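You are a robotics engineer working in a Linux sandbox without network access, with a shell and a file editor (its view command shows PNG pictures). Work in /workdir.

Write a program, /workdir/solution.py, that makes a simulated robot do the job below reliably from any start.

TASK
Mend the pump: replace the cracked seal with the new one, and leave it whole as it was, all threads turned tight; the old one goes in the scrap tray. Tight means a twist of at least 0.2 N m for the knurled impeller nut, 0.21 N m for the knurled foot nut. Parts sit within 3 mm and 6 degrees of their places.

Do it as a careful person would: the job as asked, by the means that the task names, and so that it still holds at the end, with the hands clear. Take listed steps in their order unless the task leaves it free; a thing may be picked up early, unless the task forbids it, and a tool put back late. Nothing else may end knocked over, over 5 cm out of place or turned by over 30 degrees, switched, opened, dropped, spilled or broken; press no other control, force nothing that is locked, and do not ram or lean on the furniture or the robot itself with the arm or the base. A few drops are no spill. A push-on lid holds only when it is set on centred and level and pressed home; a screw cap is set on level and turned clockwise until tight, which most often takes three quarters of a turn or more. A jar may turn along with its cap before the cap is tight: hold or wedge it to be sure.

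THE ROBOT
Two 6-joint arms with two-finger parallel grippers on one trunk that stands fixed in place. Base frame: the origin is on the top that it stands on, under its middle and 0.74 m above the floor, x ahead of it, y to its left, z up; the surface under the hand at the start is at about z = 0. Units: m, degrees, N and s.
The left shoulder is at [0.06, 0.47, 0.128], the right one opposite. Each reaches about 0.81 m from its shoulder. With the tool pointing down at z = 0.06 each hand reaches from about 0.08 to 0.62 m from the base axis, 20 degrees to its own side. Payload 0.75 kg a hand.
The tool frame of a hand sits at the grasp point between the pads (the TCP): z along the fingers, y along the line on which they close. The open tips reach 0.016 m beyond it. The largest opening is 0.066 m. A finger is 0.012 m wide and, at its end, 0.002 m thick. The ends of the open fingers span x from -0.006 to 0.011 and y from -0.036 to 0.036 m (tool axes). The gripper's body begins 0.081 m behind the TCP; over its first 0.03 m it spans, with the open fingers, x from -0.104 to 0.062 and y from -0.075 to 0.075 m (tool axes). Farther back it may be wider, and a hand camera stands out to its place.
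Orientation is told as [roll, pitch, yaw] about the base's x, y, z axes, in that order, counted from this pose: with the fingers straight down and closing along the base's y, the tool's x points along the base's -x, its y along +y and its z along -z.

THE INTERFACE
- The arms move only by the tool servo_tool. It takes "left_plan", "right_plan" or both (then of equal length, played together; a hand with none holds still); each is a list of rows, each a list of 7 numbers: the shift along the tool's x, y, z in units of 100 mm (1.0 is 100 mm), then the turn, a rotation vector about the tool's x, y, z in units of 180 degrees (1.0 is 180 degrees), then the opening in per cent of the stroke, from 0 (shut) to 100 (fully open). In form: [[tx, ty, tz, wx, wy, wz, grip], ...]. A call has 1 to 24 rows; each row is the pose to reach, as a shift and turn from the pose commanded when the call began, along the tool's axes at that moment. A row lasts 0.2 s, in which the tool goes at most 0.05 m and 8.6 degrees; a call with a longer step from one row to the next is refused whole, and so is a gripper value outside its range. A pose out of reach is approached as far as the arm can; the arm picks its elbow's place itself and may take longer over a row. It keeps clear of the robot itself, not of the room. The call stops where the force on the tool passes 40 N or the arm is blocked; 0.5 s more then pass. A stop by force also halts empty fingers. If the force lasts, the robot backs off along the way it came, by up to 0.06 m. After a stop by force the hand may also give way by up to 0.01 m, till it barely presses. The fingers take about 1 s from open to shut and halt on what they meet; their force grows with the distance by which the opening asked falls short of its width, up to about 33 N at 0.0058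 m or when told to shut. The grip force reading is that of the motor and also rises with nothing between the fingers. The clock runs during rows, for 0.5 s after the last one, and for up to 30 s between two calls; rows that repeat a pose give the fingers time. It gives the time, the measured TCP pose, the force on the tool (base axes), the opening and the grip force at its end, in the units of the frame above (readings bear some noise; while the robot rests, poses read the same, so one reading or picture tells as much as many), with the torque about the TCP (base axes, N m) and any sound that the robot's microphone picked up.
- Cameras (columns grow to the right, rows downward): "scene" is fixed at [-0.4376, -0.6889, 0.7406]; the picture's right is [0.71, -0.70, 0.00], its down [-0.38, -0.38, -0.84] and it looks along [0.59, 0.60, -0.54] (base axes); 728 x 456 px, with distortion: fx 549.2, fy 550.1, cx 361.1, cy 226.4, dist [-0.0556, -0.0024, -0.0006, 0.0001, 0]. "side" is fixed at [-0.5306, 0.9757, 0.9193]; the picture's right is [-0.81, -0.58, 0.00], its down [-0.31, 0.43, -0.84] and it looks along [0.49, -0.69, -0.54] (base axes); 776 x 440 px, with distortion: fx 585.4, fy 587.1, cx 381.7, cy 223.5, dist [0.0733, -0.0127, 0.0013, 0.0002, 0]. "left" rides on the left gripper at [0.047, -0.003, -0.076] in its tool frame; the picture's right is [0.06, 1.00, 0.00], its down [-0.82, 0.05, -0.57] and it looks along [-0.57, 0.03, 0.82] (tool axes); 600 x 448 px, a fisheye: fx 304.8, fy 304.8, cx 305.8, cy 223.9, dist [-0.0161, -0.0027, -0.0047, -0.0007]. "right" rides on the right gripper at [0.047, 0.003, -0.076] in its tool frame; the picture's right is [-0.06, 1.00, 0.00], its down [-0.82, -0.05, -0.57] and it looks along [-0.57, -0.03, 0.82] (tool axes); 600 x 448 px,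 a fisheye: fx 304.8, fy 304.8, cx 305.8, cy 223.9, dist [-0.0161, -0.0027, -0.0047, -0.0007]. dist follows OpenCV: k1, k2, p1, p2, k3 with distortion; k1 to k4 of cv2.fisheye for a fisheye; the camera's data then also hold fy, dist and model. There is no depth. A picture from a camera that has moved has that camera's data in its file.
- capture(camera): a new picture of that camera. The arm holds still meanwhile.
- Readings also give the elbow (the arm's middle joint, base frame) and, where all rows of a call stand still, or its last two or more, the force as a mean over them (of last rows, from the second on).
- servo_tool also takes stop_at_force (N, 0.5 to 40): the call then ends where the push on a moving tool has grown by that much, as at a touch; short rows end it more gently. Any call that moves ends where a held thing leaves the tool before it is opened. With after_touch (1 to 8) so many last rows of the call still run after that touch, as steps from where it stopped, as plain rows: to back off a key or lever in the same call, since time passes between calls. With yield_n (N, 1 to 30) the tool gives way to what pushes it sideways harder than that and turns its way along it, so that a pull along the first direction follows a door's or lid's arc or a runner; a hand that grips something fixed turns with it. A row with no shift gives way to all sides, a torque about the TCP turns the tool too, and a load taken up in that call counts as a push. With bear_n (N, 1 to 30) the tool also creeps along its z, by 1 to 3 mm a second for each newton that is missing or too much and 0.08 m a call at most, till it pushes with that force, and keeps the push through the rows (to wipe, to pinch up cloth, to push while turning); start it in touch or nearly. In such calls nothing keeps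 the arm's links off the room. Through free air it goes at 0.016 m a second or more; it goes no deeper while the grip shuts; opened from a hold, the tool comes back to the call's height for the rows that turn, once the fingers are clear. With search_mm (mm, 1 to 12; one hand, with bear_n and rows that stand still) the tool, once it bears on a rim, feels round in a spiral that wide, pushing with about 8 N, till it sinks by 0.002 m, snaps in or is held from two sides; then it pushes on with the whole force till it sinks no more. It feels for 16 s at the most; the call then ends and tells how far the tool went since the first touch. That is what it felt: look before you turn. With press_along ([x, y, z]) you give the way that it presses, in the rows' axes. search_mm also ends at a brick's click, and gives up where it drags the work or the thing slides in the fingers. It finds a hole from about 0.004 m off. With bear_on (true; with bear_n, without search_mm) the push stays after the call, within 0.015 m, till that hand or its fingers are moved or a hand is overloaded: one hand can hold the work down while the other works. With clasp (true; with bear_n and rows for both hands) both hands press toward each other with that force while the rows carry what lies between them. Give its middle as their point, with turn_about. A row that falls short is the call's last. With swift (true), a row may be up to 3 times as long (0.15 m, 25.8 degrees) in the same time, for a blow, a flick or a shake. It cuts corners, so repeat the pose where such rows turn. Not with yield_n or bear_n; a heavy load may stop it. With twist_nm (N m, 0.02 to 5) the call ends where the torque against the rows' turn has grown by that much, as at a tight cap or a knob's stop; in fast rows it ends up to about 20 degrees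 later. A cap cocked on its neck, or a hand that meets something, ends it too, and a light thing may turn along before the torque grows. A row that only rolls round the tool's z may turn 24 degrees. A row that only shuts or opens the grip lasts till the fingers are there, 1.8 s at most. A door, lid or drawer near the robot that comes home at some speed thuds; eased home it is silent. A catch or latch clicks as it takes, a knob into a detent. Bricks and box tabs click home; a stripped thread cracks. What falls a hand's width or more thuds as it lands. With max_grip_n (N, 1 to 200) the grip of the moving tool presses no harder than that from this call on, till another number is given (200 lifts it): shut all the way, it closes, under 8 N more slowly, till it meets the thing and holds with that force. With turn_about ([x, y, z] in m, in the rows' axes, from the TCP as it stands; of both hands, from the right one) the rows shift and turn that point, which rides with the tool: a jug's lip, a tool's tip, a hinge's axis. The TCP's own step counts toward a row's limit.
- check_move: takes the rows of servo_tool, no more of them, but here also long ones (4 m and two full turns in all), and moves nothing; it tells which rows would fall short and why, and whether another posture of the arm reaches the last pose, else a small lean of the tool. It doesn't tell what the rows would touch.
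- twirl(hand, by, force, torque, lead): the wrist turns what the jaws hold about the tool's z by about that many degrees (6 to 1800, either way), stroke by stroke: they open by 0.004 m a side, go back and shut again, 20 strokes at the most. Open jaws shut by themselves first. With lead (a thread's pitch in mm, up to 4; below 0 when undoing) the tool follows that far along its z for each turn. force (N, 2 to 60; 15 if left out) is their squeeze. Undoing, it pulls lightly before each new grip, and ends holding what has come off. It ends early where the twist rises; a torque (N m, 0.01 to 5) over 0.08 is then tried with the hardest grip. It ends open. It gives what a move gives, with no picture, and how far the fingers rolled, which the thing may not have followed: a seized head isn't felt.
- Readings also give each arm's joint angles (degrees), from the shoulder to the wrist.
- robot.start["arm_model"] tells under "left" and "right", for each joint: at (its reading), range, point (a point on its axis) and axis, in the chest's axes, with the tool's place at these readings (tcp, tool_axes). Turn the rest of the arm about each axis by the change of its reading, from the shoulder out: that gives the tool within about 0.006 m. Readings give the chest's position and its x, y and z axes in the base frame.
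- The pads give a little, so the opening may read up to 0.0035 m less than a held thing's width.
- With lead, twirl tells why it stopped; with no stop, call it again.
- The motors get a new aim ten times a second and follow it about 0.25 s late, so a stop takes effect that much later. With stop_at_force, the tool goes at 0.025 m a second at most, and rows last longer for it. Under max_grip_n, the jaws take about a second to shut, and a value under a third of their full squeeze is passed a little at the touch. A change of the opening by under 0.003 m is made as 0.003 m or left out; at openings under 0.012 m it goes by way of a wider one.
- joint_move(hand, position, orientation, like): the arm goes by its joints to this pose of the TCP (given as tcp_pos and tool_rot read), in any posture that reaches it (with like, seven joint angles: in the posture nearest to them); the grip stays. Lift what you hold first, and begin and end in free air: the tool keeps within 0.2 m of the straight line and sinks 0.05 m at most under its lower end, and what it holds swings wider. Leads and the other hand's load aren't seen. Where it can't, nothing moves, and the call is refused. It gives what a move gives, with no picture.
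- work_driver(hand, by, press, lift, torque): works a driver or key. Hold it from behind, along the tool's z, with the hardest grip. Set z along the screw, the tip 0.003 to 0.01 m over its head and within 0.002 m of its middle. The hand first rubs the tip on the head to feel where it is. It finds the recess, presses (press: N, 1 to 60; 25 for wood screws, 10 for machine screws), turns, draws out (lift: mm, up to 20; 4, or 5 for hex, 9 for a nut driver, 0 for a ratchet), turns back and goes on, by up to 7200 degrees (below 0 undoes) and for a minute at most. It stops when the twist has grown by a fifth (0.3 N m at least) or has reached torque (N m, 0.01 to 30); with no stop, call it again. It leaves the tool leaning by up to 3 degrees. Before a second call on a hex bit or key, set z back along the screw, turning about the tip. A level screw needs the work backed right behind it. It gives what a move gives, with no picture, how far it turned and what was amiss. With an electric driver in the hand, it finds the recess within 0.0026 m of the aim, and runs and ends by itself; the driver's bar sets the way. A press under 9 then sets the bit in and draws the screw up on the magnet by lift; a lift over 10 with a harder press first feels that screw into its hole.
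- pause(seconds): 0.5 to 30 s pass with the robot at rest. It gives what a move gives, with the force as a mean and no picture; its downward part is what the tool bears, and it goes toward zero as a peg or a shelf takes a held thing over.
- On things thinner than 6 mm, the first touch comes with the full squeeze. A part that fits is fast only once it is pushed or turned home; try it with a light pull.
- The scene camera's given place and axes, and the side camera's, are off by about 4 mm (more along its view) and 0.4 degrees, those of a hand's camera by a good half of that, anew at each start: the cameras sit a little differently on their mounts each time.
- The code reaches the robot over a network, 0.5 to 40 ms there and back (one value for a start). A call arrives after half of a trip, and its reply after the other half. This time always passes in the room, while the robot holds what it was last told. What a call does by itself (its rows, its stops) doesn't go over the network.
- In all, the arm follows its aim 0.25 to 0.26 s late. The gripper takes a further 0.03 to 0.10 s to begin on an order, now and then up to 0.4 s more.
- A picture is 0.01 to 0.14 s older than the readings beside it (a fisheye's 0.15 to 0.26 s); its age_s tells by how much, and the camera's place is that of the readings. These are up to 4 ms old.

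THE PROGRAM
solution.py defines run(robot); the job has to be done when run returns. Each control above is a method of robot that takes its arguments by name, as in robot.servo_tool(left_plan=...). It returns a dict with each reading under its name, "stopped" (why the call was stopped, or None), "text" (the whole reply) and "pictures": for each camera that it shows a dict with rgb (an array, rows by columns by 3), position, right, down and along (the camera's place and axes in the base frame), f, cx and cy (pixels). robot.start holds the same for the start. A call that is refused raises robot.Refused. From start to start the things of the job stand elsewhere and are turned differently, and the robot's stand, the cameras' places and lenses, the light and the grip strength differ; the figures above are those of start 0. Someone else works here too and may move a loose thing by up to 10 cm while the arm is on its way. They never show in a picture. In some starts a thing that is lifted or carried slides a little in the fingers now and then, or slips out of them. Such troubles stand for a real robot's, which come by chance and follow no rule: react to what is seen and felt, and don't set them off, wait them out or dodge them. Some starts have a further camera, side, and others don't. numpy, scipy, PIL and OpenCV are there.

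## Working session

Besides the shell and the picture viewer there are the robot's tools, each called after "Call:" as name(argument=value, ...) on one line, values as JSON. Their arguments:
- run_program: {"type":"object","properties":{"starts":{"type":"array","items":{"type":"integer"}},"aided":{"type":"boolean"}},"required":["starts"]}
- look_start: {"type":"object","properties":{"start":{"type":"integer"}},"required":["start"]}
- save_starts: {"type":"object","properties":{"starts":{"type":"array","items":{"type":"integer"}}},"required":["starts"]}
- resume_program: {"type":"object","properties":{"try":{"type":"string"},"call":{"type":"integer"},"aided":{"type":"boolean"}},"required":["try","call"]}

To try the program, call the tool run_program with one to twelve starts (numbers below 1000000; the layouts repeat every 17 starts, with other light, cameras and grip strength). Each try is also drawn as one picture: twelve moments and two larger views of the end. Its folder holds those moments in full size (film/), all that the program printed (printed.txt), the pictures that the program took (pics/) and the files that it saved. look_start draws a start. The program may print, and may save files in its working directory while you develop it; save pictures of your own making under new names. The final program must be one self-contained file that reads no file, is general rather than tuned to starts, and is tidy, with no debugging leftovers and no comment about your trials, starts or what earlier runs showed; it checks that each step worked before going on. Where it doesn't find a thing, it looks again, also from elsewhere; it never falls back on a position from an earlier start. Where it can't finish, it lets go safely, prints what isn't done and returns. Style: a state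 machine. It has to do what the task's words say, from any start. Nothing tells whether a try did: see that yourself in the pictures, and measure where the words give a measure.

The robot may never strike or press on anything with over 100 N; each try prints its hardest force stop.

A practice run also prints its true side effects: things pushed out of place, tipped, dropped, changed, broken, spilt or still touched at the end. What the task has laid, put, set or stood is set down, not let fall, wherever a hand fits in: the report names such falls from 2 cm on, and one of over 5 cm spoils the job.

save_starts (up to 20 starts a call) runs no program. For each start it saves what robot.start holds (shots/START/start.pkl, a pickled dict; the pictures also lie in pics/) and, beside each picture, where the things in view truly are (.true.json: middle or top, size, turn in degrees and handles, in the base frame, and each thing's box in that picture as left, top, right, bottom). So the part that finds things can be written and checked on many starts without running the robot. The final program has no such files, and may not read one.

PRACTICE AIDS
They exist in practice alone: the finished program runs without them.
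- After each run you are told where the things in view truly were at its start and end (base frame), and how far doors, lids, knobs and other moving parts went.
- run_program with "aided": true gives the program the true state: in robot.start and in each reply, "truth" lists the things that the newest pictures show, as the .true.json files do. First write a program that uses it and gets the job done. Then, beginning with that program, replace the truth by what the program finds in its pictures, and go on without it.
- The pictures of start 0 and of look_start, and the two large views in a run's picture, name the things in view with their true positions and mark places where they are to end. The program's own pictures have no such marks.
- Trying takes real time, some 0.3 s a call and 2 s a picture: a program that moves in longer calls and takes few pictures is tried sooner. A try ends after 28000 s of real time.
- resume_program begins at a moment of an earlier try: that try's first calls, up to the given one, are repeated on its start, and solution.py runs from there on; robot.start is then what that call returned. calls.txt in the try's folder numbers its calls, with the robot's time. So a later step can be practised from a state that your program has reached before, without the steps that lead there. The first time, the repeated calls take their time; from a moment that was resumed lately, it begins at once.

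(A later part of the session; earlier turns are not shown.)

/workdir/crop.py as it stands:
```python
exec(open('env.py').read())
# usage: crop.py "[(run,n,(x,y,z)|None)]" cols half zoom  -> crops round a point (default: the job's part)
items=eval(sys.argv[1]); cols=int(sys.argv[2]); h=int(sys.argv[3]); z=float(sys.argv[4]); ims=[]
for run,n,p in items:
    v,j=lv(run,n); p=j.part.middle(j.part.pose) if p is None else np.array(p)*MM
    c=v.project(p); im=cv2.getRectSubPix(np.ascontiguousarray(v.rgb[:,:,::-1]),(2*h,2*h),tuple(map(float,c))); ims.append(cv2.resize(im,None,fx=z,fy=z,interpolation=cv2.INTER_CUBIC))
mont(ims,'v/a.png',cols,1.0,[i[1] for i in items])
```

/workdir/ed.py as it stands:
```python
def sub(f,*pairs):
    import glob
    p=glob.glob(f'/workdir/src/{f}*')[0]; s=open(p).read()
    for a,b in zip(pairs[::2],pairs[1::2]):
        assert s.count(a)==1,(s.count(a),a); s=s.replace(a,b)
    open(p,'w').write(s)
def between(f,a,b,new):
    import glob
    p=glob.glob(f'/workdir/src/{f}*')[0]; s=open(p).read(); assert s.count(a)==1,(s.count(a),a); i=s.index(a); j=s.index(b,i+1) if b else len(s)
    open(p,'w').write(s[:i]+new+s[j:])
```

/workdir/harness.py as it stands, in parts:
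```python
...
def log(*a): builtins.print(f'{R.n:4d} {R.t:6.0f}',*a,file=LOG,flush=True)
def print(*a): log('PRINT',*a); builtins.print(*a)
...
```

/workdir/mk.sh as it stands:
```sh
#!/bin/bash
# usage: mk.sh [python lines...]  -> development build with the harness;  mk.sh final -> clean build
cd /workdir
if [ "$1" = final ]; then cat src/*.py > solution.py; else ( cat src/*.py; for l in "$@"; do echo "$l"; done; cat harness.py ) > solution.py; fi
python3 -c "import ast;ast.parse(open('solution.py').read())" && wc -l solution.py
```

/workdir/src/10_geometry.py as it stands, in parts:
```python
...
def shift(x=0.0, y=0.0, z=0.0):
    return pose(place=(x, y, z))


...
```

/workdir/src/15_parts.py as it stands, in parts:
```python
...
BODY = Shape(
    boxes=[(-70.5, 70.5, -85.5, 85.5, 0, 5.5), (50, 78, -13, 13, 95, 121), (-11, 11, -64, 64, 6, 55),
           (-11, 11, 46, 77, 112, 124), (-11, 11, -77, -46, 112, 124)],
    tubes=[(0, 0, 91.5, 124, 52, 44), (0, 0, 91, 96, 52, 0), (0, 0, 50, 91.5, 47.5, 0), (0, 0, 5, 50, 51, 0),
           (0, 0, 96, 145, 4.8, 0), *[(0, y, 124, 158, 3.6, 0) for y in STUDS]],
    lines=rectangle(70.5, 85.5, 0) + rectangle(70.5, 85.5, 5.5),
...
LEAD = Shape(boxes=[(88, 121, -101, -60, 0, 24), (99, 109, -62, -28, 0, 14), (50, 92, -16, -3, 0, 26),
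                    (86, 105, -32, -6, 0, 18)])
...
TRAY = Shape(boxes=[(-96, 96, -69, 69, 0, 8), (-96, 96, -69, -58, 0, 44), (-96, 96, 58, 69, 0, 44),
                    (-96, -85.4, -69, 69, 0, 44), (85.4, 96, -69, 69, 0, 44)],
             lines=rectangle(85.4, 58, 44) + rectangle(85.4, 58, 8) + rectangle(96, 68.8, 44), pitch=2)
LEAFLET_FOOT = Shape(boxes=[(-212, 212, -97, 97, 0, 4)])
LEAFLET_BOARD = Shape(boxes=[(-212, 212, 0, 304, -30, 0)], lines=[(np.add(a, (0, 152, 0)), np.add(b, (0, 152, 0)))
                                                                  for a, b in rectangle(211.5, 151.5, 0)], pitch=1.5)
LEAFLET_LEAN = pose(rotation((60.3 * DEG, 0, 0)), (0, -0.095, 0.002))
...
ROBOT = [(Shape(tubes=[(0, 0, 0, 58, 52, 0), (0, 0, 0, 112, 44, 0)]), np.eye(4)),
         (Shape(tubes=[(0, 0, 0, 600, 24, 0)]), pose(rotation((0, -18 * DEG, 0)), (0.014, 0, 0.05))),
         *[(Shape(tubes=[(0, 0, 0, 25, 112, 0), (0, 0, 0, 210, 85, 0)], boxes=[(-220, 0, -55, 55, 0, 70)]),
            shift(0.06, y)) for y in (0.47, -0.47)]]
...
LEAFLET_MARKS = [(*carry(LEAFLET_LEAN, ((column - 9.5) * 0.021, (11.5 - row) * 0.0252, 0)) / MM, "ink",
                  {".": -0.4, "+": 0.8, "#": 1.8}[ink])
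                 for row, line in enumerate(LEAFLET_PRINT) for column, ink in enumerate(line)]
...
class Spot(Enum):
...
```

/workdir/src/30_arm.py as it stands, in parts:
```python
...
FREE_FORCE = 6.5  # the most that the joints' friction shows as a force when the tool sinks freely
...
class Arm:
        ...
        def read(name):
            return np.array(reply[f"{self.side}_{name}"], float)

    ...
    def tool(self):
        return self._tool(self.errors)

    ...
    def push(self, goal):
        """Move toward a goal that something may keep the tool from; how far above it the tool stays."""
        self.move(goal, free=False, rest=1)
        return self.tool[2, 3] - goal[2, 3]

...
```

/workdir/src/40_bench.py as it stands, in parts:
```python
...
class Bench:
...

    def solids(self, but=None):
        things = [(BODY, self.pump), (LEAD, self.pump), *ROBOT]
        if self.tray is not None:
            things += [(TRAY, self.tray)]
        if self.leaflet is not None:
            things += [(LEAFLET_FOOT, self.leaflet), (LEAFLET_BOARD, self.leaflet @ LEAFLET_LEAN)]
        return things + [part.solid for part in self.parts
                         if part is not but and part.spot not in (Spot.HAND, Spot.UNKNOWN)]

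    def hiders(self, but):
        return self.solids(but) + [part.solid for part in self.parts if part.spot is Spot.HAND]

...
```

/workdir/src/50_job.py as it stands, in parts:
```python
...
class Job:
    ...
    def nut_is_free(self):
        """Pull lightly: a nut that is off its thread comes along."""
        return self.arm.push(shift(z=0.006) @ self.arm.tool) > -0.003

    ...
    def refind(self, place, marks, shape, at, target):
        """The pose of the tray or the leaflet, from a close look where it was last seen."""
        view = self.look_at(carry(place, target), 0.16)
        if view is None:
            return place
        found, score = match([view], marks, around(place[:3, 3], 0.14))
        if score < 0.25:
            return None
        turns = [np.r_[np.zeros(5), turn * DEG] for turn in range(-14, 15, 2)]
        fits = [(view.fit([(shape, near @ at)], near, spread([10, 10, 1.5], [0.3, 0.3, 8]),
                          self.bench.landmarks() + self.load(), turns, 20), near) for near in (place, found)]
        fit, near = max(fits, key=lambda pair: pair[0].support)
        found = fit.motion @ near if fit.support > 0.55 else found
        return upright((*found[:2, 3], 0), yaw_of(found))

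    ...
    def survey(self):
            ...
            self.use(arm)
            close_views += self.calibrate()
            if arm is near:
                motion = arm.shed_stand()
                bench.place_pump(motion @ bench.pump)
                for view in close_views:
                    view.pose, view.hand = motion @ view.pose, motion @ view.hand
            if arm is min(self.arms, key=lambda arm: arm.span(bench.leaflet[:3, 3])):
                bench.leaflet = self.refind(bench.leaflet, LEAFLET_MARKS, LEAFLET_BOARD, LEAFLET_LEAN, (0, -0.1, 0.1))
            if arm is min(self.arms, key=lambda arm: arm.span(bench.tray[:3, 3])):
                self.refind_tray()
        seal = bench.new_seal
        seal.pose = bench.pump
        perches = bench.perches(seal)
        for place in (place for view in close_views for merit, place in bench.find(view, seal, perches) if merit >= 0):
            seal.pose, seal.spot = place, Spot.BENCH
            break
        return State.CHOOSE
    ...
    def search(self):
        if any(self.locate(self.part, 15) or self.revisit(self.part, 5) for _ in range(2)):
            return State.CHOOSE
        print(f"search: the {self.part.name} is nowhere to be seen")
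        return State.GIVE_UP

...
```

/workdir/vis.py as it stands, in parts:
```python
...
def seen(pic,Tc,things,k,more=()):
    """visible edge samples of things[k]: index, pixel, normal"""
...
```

```bash
cd /workdir && grep -B22 -A30 "PRINT unscrew" runs/038_start105/log.txt | cut -c1-150; grep -E "==|PRINT|!!|find" runs/038_start112/log.txt | grep -v "torque grew" | cut -c1-140 | sed -n '14,60p'
```

```text
 355    531     settle -0.3 0.8 2.2 0.0 0.2 0.0
 356    532     shut w 24.1 z 157.3 grip 32.7 [-1.2  6.5  0.2]
 357    535     roll -320 -> -159 T 0.00 w 24.1 [144.6   0.5 158.2] [ 0.4 -0.7  1.8]
 361    542     settle -0.7 0.1 -1.8 -0.1 0.2 0.2
 362    543     shut w 24.3 z 155.0 grip 33.1 [-2.8 11.1 -3.8]
 363    546     roll -320 -> -160 T 0.00 w 24.3 [144.8   0.3 155.9] [-2.7 13.6 -5.1]
 365    551     settle 0.1 -0.7 1.3 -0.3 0.5 0.0
 366    553     shut w 24.5 z 160.1 grip 33.1 [-1.1  9.6 -1.2]
 367    556     roll -320 -> -160 T -0.04 w 24.3 [144.5  -1.5 160.9] [-1.6  6.9  0. ]
 371    563     settle 0.5 1.1 0.0 0.3 0.1 0.0
 372    564     shut w 24.1 z 158.3 grip 32.8 [ 0.5 -4.   1.4]
 373    567     roll -320 -> -160 T -0.03 w 24.1 [144.7   0.8 159.5] [0.  1.1 0. ]
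 375    572     settle 0.4 1.1 0.3 0.2 0.3 -0.0
 376    573     shut w 24.9 z 159.8 grip 33.3 [ 0.5 -0.2  0. ]
 377    577     roll -320 -> -160 T -0.06 w 24.9 [144.4   0.7 160.5] [ 1.6 -5.   3. ]
 378    578     push 0.0 0.0 -5.9 0.2 -0.0 0.1 z 160.6 F [ -1.5  11.  -19. ]
 381    583     settle 0.4 -0.9 0.1 -0.2 0.4 -0.4
 382    585     shut w 24.7 z 160.8 grip 32.9 [ 0.6 -5.5  2.8]
 383    588     roll -320 -> -160 T -0.04 w 24.3 [144.3  -0.8 161.4] [ 1.4 -8.7  3.8]
 384    589     push -0.7 3.0 -4.0 0.8 0.4 0.2 z 163.3 F [-0.5  1.7 -5.5]
 390    597     settle 0.5 0.4 -0.5 -0.0 0.4 0.2
 391    599     shut w 0.0 z 161.7 grip 23.2 [-1.6  6.7 -5. ]
 391    599 PRINT unscrew: the fingers do not close on the impeller nut
 391    599 == RECOVER impeller nut [602s]
 394    603     push 0.4 -1.1 2.3 -0.3 -0.1 -0.1 z 195.0 F [-1.7  8.1 -5.5]
 394    603 == SEARCH impeller nut [604s]
 398    610   look left [140.  16. 216.] rolled -0 tilt 1
 398    610     fit ['IMPELLER_NUT'] sup 0.45/0.35 n 124 -0.5 -1.3 1.7 -0.0 -0.1 -0.0
 398    610     fit ['IMPELLER_NUT'] sup 0.45/0.39 n 124 -0.4 0.2 2.9 0.0 -0.0 0.0
 398    610     fit ['IMPELLER_NUT'] sup 0.45/0.43 n 124 -0.5 0.1 3.6 -0.0 -0.1 0.0
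 398    610     fit ['IMPELLER_NUT'] sup 0.42/0.39 n 124 -0.6 1.2 1.4 -0.1 -0.0 0.0
 398    610     fit ['IMPELLER_NUT'] sup 0.42/0.39 n 124 -0.6 1.2 1.4 -0.1 -0.0 0.0
 398    610     fit ['IMPELLER_NUT'] sup 0.44/0.40 n 124 -0.6 2.2 3.1 1.9 -6.4 -0.0
 402    616   look left [160.   0. 229.] rolled 92 tilt 1
 402    616     fit ['IMPELLER_NUT'] sup 0.40/0.34 n 124 3.6 3.7 -2.0 -0.0 0.0 0.0
 402    616     fit ['IMPELLER_NUT'] sup 0.40/0.34 n 124 3.6 3.7 -2.0 -0.0 0.0 0.0
 402    616     fit ['IMPELLER_NUT'] sup 0.49/0.38 n 125 3.4 3.4 -2.0 -0.2 -3.7 -0.0
 402    616     fit ['IMPELLER_NUT'] sup 0.51/0.40 n 124 3.4 3.3 -3.4 -0.0 0.0 0.0
 402    616     fit ['IMPELLER_NUT'] sup 0.43/0.32 n 124 1.8 3.2 0.6 -0.1 -0.0 0.0
 402    616     fit ['IMPELLER_NUT'] sup 0.43/0.32 n 124 1.8 3.2 0.6 -0.1 -0.0 0.0
 402    616     fit ['IMPELLER_NUT'] sup 0.38/0.31 n 125 1.1 2.9 -1.2 -9.0 -0.7 -0.0
 402    616     fit ['IMPELLER_NUT'] sup 0.40/0.35 n 125 1.4 2.5 3.7 0.0 0.1 0.0
 402    616     fit ['IMPELLER_NUT'] sup 0.40/0.35 n 125 1.4 2.5 3.7 0.0 0.1 0.0
 402    616     fit ['IMPELLER_NUT'] sup 0.38/0.36 n 124 0.8 2.1 3.0 2.5 3.6 -0.0
 407    624   look left [128.  -2. 218.] rolled -92 tilt 0
 407    624     fit ['IMPELLER_NUT'] sup 0.41/0.39 n 124 -2.2 -1.3 -3.7 -0.0 -0.0 0.0
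 407    624     fit ['IMPELLER_NUT'] sup 0.41/0.39 n 124 -2.2 -1.3 -3.7 -0.0 -0.0 0.0
 407    624     fit ['IMPELLER_NUT'] sup 0.44/0.41 n 125 -2.8 -1.7 -4.8 -2.8 5.0 0.0
 407    624     fit ['IMPELLER_NUT'] sup 0.38/0.33 n 124 -5.1 3.1 -1.8 0.0 -0.0 0.0
 407    624     fit ['IMPELLER_NUT'] sup 0.38/0.33 n 124 -5.1 3.1 -1.8 0.0 -0.0 0.0
 407    624     fit ['IMPELLER_NUT'] sup 0.40/0.35 n 125 -5.3 3.1 -2.1 1.7 2.5 -0.0
 407    624     fit ['IMPELLER_NUT'] sup 0.27/0.21 n 124 0.6 4.9 2.9 -0.0 0.0 0.0
 407    624     fit ['IMPELLER_NUT'] sup 0.27/0.21 n 124 0.6 4.9 2.9 -0.0 0.0 0.0
 308    473 == PARK spacer [502s]
 324    490 == LIFT_OFF suction plate [523s]
 334    502    !! servo_tool stopped in row 3 (left hand): the held thing left the tool; the commanded pose is now the measured one
 334    502 PRINT lift_off: stopped in row 3 (left hand): the held thing left the tool; the commanded pose is now the measured one
 334    502 == RECOVER suction plate [532s]
 337    506 == SEARCH suction plate [534s]
 341    510 == LIFT_OFF suction plate [542s]
 350    523 == PARK suction plate [551s]
 366    542 == UNSCREW impeller nut [573s]
 412    630 == PARK impeller nut [642s]
 429    649 == LIFT_OFF impeller [665s]
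 442    664 == PARK impeller [678s]
 459    682 == LIFT_OFF cracked seal [698s]
 471    695 == PARK cracked seal [709s]
 487    712 == FETCH cracked seal [728s]
 502    732 == SCRAP cracked seal [745s]
 525    756 == FETCH new seal [774s]
 538    773 == FIT new seal [791s]
 539    775    !! servo_tool heard: thud
 539    775    !! servo_tool stopped in row 5 (left hand): the held thing left the tool; the commanded pose is now the measured one
 539    775 PRINT fit: stopped in row 5 (left hand): the held thing left the tool; the commanded pose is now the measured one
 539    775 == RECOVER new seal [793s]
 542    779 == SEARCH new seal [795s]
 546    783     find new seal 546 [ 56. -58.   7.] 0 merit 0.29 0.88 0.86 clutter 0.06
 552    797     find new seal 552 [ 56. -58.   5.] 180 merit 0.24 0.79 0.73 clutter 0.00
 552    797 == FETCH new seal [816s]
 567    822 == PARK new seal [835s]
 568    824    !! servo_tool stopped in row 1 (right hand): the held thing left the tool; the commanded pose is now the measured one
 568    824 PRINT park: stopped in row 1 (right hand): the held thing left the tool; the commanded pose is now the measured one
 568    824 == RECOVER new seal [837s]
 571    827 == SEARCH new seal [839s]
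 576    833     find new seal 576 [ 53. -58.   8.] 172 merit 0.20 0.75 0.71 clutter 0.00
 580    843     find new seal 580 [ 53. -57.   6.] 180 merit 0.24 0.78 0.75 clutter 0.00
 580    843 == FETCH new seal [857s]
 585    852 PRINT fetch: the right arm does not reach [ 0.053 -0.062  0.042]
 585    852 == RECOVER new seal [864s]
 587    854 == FETCH new seal [865s]
 603    879 == PARK new seal [884s]
 620    902 == FETCH new seal [912s]
 637    919 == PARK new seal [928s]
 654    939 == FETCH new seal [950s]
 671    958 == PARK new seal [970s]
 687    977 == FETCH new seal [994s]
 700    992 == FIT new seal [1009s]
 728   1020 == CHECK new seal [1045s]
 732   1024 == FETCH impeller [1050s]
 744   1040 == FIT impeller [1064s]
```

View /workdir/runs/038_start112/film.png

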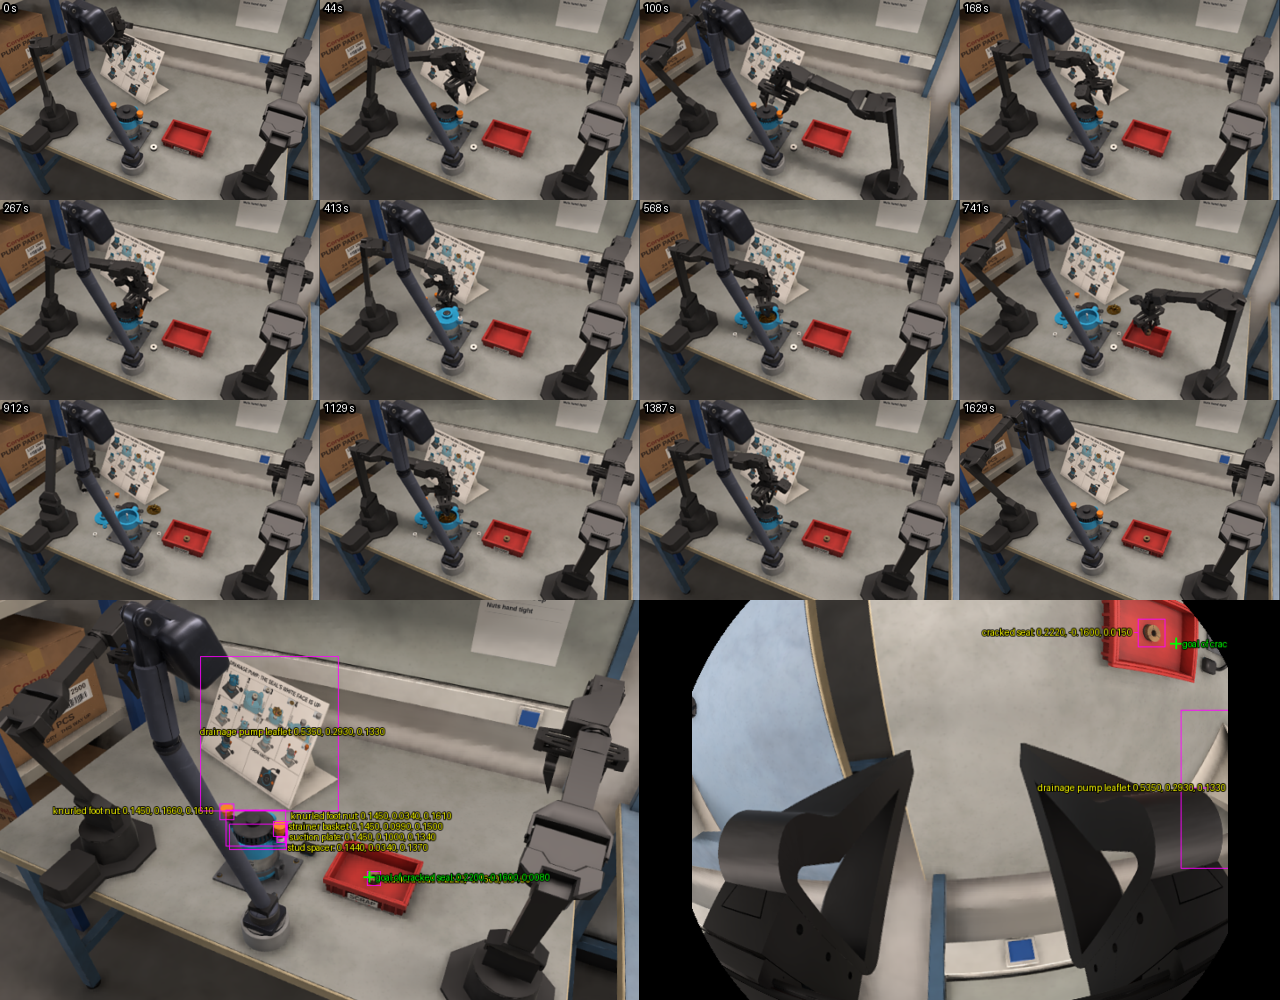

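```bash
cd /workdir && cat > z8.py <<'EOF'
import glob,re,sys
import numpy as np
rows=[]
for f in sorted(glob.glob('runs/03[018]_*/log.txt')+glob.glob('runs/0[4-9]*/log.txt')):
    L=open(f).read().split('\n'); st=''
    for i,l in enumerate(L):
        if '==' in l: st=l.split('==')[1].split('[')[0].strip()
        if ' push ' in l and i and re.search(r'roll -?[23]\d\d',L[i-1]):
            z0=float(re.search(r'\[\s*\S+\s+\S+\s+(\S+?)\s*\]',L[i-1]).group(1)); z1=float(re.search(r' z (\S+)',l).group(1))
            F=[float(x) for x in l.split('F [')[1].strip(' ]').split()]; miss=float(l.split('push')[1].split()[2])
            nxt='FREE' if ' push ' in L[i+1] or 'PRINT' in L[i+1] else 'fast'
            rows.append((round(z1-z0,1),F[2],nxt,st,f[5:17],l.split()[0]))
rows.sort()
import collections
for lo,hi in ((-9,.3),(.3,.6),(.6,1),(1,1.5),(1.5,2),(2,3),(3,4),(4,5),(5,20)):
    r=[x for x in rows if lo<=x[0]<hi]
    if r: print(lo,hi,len(r),'F',np.round(np.percentile([x[1] for x in r],[0,10,50,90,100]),1),collections.Counter((x[2],x[3][:7]) for x in r))
for x in rows:
    if .9<x[0]<3.5 or x[0]<=.9 and x[1]>-11: print(x)
EOF
python3 z8.py; python3 crop.py "[('038_start112',n,None) for n in ids('038_start112') if 690<n<735]" 4 90 2; grep -E "find|==|PRINT" runs/038_start105/log.txt | awk '$1>390 && $1<560' | cut -c1-120
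```

```text
-9 0.3 160 F [-31.7 -26.1 -21.  -16.1  -5.1] Counter({('fast', 'UNSCREW'): 90, ('fast', 'SCREW_D'): 70})
0.3 0.6 10 F [-32.2 -31.1 -22.2 -17.4 -16. ] Counter({('fast', 'SCREW_D'): 9, ('fast', 'UNSCREW'): 1})
0.6 1 4 F [-27.2 -26.1 -22.6 -19.4 -18.4] Counter({('fast', 'SCREW_D'): 3, ('fast', 'UNSCREW'): 1})
1 1.5 1 F [-25.3 -25.3 -25.3 -25.3 -25.3] Counter({('fast', 'SCREW_D'): 1})
1.5 2 4 F [-23.4 -23.  -14.2  -5.7  -5.5] Counter({('fast', 'UNSCREW'): 3, ('fast', 'SCREW_D'): 1})
2 3 5 F [-7.6 -7.3 -6.2 -5.8 -5.7] Counter({('fast', 'UNSCREW'): 5})
3 4 14 F [-7.6 -7.1 -6.4 -5.1 -2.5] Counter({('FREE', 'UNSCREW'): 12, ('fast', 'UNSCREW'): 1, ('FREE', 'SCREW_D'): 1})
4 5 26 F [-7.1 -6.6 -6.  -4.9 -2.6] Counter({('FREE', 'UNSCREW'): 25, ('FREE', 'SCREW_D'): 1})
5 20 53 F [-6.9 -6.5 -5.7 -4.2 -1.2] Counter({('FREE', 'UNSCREW'): 52, ('FREE', 'SCREW_D'): 1})
(0.0, -9.5, 'fast', 'SCREW_DOWN foot nut', '038_start106', '1061')
(0.0, -8.6, 'fast', 'SCREW_DOWN foot nut', '031_start101', '1028')
(0.0, -7.0, 'fast', 'SCREW_DOWN foot nut', '031_start100', '1017')
(0.1, -7.8, 'fast', 'SCREW_DOWN foot nut', '030_start89/', '1093')
(0.1, -5.1, 'fast', 'SCREW_DOWN foot nut', '038_start113', '965')
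(0.2, -10.2, 'fast', 'UNSCREW impeller nut', '038_start114', '397')
(0.2, -6.0, 'fast', 'UNSCREW foot nut', '031_start96/', '135')
(1.0, -25.3, 'fast', 'SCREW_DOWN impeller nut', '030_start88/', '669')
(1.6, -23.4, 'fast', 'UNSCREW impeller nut', '030_start91/', '478')
(1.6, -22.2, 'fast', 'SCREW_DOWN impeller nut', '038_start112', '806')
(1.7, -6.1, 'fast', 'UNSCREW impeller nut', '031_start96/', '375')
(1.9, -5.5, 'fast', 'UNSCREW impeller nut', '038_start105', '384')
(2.2, -6.0, 'fast', 'UNSCREW impeller nut', '031_start96/', '383')
(2.4, -7.6, 'fast', 'UNSCREW impeller nut', '031_start102', '343')
(2.5, -5.7, 'fast', 'UNSCREW impeller nut', '038_start109', '385')
(2.8, -6.8, 'fast', 'UNSCREW impeller nut', '038_start108', '447')
(2.8, -6.2, 'fast', 'UNSCREW foot nut', '038_start108', '202')
(3.0, -6.8, 'fast', 'UNSCREW impeller nut', '031_start90/', '369')
(3.0, -6.4, 'FREE', 'UNSCREW impeller nut', '031_start102', '349')
(3.1, -6.7, 'FREE', 'UNSCREW impeller nut', '030_start85/', '478')
(3.1, -6.5, 'FREE', 'UNSCREW impeller nut', '038_start108', '453')
(3.1, -6.3, 'FREE', 'UNSCREW foot nut', '031_start93/', '214')
(3.1, -5.2, 'FREE', 'SCREW_DOWN foot nut', '031_start96/', '1016')
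(3.3, -7.2, 'FREE', 'UNSCREW impeller nut', '031_start93/', '383')
(3.3, -5.0, 'FREE', 'UNSCREW foot nut', '038_start109', '210')
(3.4, -5.6, 'FREE', 'UNSCREW impeller nut', '031_start98/', '348')
 391    599 PRINT unscrew: the fingers do not close on the impeller nut
 391    599 == RECOVER impeller nut [602s]
 394    603 == SEARCH impeller nut [604s]
 411    630     find impeller nut 411 [140.  23. 127.] 90 merit -0.03 0.63 0.57 clutter 1.00
 411    630     find impeller nut 411 [126.  -8. 128.] 122 merit -0.10 0.67 0.64 clutter 1.00
 420    655     find impeller nut 420 [146.  26. 128.] 98 merit -0.09 0.71 0.67 clutter 1.00
 420    655     find impeller nut 420 [100. -43. 137.] 90 merit -0.11 0.65 0.42 clutter 0.64
 440    712     find impeller nut 440 [139.  29. 129.] 73 merit 0.04 0.79 0.64 clutter 1.00
 444    721     find impeller nut 444 [143.  24. 127.] 90 merit -0.07 0.52 0.50 clutter 1.00
 460    758     find impeller nut 460 [ -3. -58.  13.] 90 merit -0.09 0.50 0.49 clutter 0.11
 460    758     find impeller nut 460 [-64. -40.  13.] 90 merit -0.12 0.37 0.35 clutter 0.00
 468    780     find impeller nut 468 [139.  26. 128.] 80 merit -0.06 0.76 0.49 clutter 1.00
 477    804     find impeller nut 477 [136.  25. 127.] 90 merit 0.02 0.63 0.60 clutter 1.00
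 482    816     find impeller nut 482 [142.  25. 127.] 90 merit -0.13 0.50 0.47 clutter 1.00
 486    821     find impeller nut 486 [302. 119.  32.] 31 merit -0.11 0.63 0.57 clutter 0.68
 491    836     find impeller nut 491 [140.  22. 127.] 90 merit 0.04 0.57 0.50 clutter 1.00
 491    836 == FETCH impeller nut [874s]
 502    850 == PARK impeller nut [885s]
 519    870 == LIFT_OFF impeller [910s]
 529    883 == PARK impeller [922s]
 545    900 == LIFT_OFF cracked seal [947s]
 556    915 == SCRAP cracked seal [959s]
```

View /workdir/v/a.png

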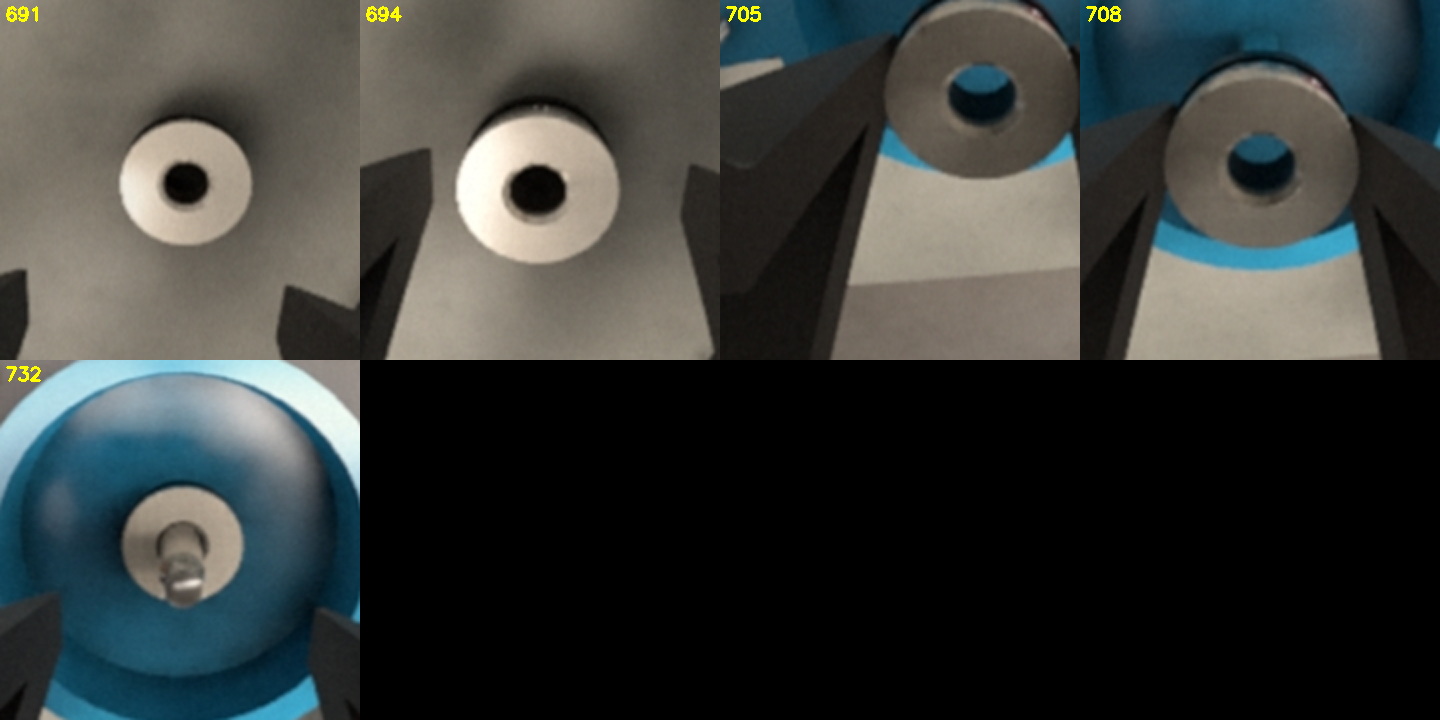

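```bash
cd /workdir && cat > e1.py <<'EOF'
from ed import *
between('50','    def nut_is_free','    def twist','''    def nut_is_free(self):
        """Pull lightly, and on till there is resistance: a nut that is off its thread comes along."""
        arm, start = self.arm, self.arm.tool
        for height in (0.006, 0.009, 0.012):
            arm.push(shift(z=height) @ start)
            if arm.tool[2, 3] > start[2, 3] + 0.003 or arm.force[2] < -2 * FREE_FORCE:
                break
        return arm.tool[2, 3] > start[2, 3] + 0.003

''')
EOF
python3 e1.py; grep -B26 -A3 "does not go down" runs/038_start106/log.txt | cut -c1-120
```

```text
 826   1084     push -0.5 -0.3 2.1 0.1 -0.1 -0.1 z 46.6 F [ 0.8 -1.1 -7.8]
 826   1084 == FIT spacer [1112s]
 831   1092   look right [143. -14. 191.] rolled -4 tilt 0
 831   1092     fit ['SPACER'] sup 0.79/0.73 n 108 0.7 -0.2 0.4 -0.0 0.6 -0.0
 831   1092     fit ['SPACER'] sup 0.79/0.73 n 108 0.6 -0.2 0.5 -0.0 0.8 -0.0
 831   1092     hold [ 3.5 -0.2 19.3] tilt 0.9
 831   1092     fit ['BODY'] sup 0.90/0.84 n 369 -0.0 -0.2 -0.0 -0.1 -0.0 -0.0
 833   1094     settle 0.1 0.3 -2.7 -0.3 0.1 0.1
 835   1094   look right [140. -13. 184.] rolled -4 tilt 1
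 835   1094     fit ['SPACER'] sup 0.82/0.76 n 108 -0.0 -0.0 0.0 -0.0 0.0 -0.0
 835   1094     fit ['SPACER'] sup 0.81/0.74 n 108 -0.0 -0.0 0.0 -0.0 0.0 -0.0
 835   1094     hold [ 3.5 -0.3 19.3] tilt 0.9
 835   1094     fit ['BODY'] sup 0.92/0.90 n 388 0.1 0.0 0.3 -0.0 -0.0 0.0
 840   1099     settle 0.4 0.2 1.7 0.6 0.3 -0.0
 841   1100     push -1.2 0.5 2.2 0.4 -0.2 0.1 z 182.6 F [-0.2 -0.4 -1.6]
 842   1101     push 1.4 -0.8 2.7 0.2 0.2 0.1 z 180.9 F [2.1 6.9 4.2]
 843   1102     push -1.5 -0.6 1.2 0.2 -0.3 -0.2 z 177.2 F [1.7 7.1 4.3]
 844   1103     push 0.0 -0.8 3.1 0.2 -0.0 0.3 z 177.0 F [0.3 4.2 4.1]
 845   1104     push -0.2 0.3 4.0 0.5 0.1 0.1 z 175.6 F [1.1 5.3 5.4]
 846   1105     push 0.3 0.3 4.6 0.6 -0.3 -0.3 z 174.0 F [0.6 2.1 4.1]
 847   1106     push 0.6 -0.2 4.4 0.4 -0.0 0.2 z 171.4 F [1.3 4.6 5.2]
 848   1107     push 0.4 0.0 2.9 0.7 -0.1 -0.1 z 162.9 F [1.  8.2 6.3]
 849   1108     push 0.9 -0.4 3.2 0.6 -0.1 -0.1 z 163.9 F [-2.  -8.4 -6.5]
 850   1108     push 0.7 -0.2 3.1 0.7 -0.2 -0.1 z 161.7 F [-0.7 -4.2 -0.6]
 851   1110     push 0.7 -0.2 5.0 0.6 -0.2 -0.1 z 161.4 F [-0.1 -3.9 -0.7]
 852   1110     push 0.5 -0.1 6.3 0.6 0.0 0.0 z 160.4 F [2.1 7.6 5.8]
 852   1110 PRINT fit: the spacer does not go down
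 852   1110 == RECOVER spacer [1139s]
 854   1112     push -3.0 -1.6 -0.8 0.0 0.1 0.1 z 189.1 F [ 0.3 -0.1 -6.5]
 854   1112 == FIT spacer [1141s]
--
1006   1309   look left [145. 115. 204.] rolled -32 tilt 1
1006   1309     fit ['BODY'] sup 0.86/0.84 n 294 0.3 0.0 0.1 -0.1 -0.1 0.0
1006   1309     fit ['FOOT_NUT'] sup 0.75/0.71 n 126 -0.3 -0.1 -0.1 -0.3 0.4 0.0
1006   1309 == FETCH foot nut [1340s]
1013   1319   look right [ 344. -135.   79.] rolled 24 tilt 1
1013   1319     fit ['FOOT_NUT'] sup 0.78/0.75 n 126 1.2 -2.5 -1.4 0.0 0.1 -0.0
1016   1322   look right [ 339. -141.   57.] rolled 23 tilt 1
1016   1322     fit ['FOOT_NUT'] sup 0.77/0.73 n 127 0.0 0.4 -0.1 -0.0 0.1 -0.0
1018   1324     settle 0.1 -0.5 -0.2 -0.1 0.1 0.4
1019   1326     shut w 25.8 z 25.4 grip 32.2 [-1.1 -1.9 -0.4]
1020   1327     push -0.5 -0.3 -1.3 -0.7 0.6 -0.2 z 49.1 F [ 0.   0.5 -7. ]
1020   1327 == FIT foot nut [1355s]
1026   1337   look right [141. -17. 204.] rolled -164 tilt 0
1026   1337     fit ['FOOT_NUT'] sup 0.84/0.80 n 132 0.0 -0.1 0.2 -0.1 1.0 0.0
1026   1337     fit ['FOOT_NUT'] sup 0.83/0.80 n 132 0.0 -0.1 0.3 -0.2 1.1 0.0
1026   1337     hold [ 0.2 -0.1 29.1] tilt 0.9
1026   1337     fit ['BODY'] sup 0.90/0.87 n 241 1.7 -0.6 -1.0 -0.2 -0.0 -0.2
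1031   1342     settle -0.5 -0.6 -4.4 -0.6 0.4 -0.4
1033   1343   look right [141. -18. 191.] rolled -164 tilt 2
1033   1343     fit ['FOOT_NUT'] sup 0.83/0.80 n 132 0.1 -0.1 -0.1 -0.0 -0.0 0.0
1033   1343     fit ['FOOT_NUT'] sup 0.83/0.80 n 132 0.1 -0.1 -0.1 -0.1 0.0 0.0
1033   1343     hold [ 0.2 -0.1 29. ] tilt 0.9
1033   1343     fit ['BODY'] sup 0.92/0.90 n 206 0.2 -0.2 -0.1 -0.1 0.0 -0.0
1038   1348     settle 0.4 1.0 0.4 0.0 0.0 0.2
1039   1349     push 1.0 0.4 7.9 0.8 -0.4 -0.2 z 196.6 F [ 3.7 11.9  0.3]
1040   1350     push 0.0 1.6 9.0 1.0 -0.2 0.1 z 195.6 F [0.4 1.9 2.6]
1040   1350 PRINT fit: the foot nut does not go down
1040   1350 == RECOVER foot nut [1380s]
1042   1352     push -0.9 -0.6 -0.5 0.0 0.3 0.3 z 206.9 F [-1.6 -6.1 -6.7]
1042   1352 == FIT foot nut [1383s]
```

```bash
cd /workdir && for k in "ink 1 " "red 1 " "ink [3-9] " "red [3-9] " "orange"; do echo "$k:"; grep -h "match $k" runs/02[89]*/log.txt runs/03*/log.txt | awk '{print $NF}' | sort -n | head -8 | tr '\n' ' '; echo; done; grep -h -A2 "match ink 1 " runs/03*/log.txt | grep LEAFLET | awk '{print $6}' | sort -n | head -20 | tr '\n' ' '
```

```text
ink 1 :
0.32 0.33 0.34 0.34 0.35 0.36 0.36 0.37 
red 1 :
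0.62 0.63 0.63 0.63 0.63 0.64 0.64 0.64 
ink [3-9] :
0.90 0.90 1.08 1.13 1.16 1.17 1.17 1.19 
red [3-9] :
2.07 2.25 2.37 2.40 2.41 2.47 2.48 2.54 
orange:
1.18 1.31 1.48 1.50 1.52 1.52 1.55 1.57 
0.26/0.24 0.45/0.28 0.49/0.09 0.49/0.44 0.50/0.12 0.56/0.31 0.56/0.45 0.66/0.64 0.72/0.63 0.73/0.37 0.74/0.53 0.75/0.62 0.76/0.63 0.76/0.67 0.77/0.70 0.78/0.61 0.79/0.61 0.79/0.64 0.79/0.65 0.80/0.65 
```

```bash
cd /workdir && cat > e1.py <<'EOF'
from ed import *
sub('50','''                bench.leaflet = self.refind(bench.leaflet, LEAFLET_MARKS, LEAFLET_BOARD, LEAFLET_LEAN, (0, -0.1, 0.1))
''','''                closer = self.refind(bench.leaflet, LEAFLET_MARKS, LEAFLET_BOARD, LEAFLET_LEAN, (0, -0.1, 0.1))
                bench.leaflet = bench.leaflet if closer is None else closer
''','"""The pose of the tray or the leaflet, from a close look where it was last seen."""','"""The pose of the tray or the leaflet, from a close look where it was last seen; None if it is not there."""')
between('40','    def solids(self','    def hiders','''    def solids(self, but=None):
        loose = [part.solid for part in self.parts if part is not but and part.spot in (Spot.PUMP, Spot.BENCH)]
        return [(BODY, self.pump), (LEAD, self.pump), *ROBOT, (TRAY, self.tray), (LEAFLET_FOOT, self.leaflet),
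                (LEAFLET_BOARD, self.leaflet @ LEAFLET_LEAN), *loose]

''')
EOF
python3 e1.py; python3 lint.py; ./mk.sh
```

```text
2083 solution.py
```

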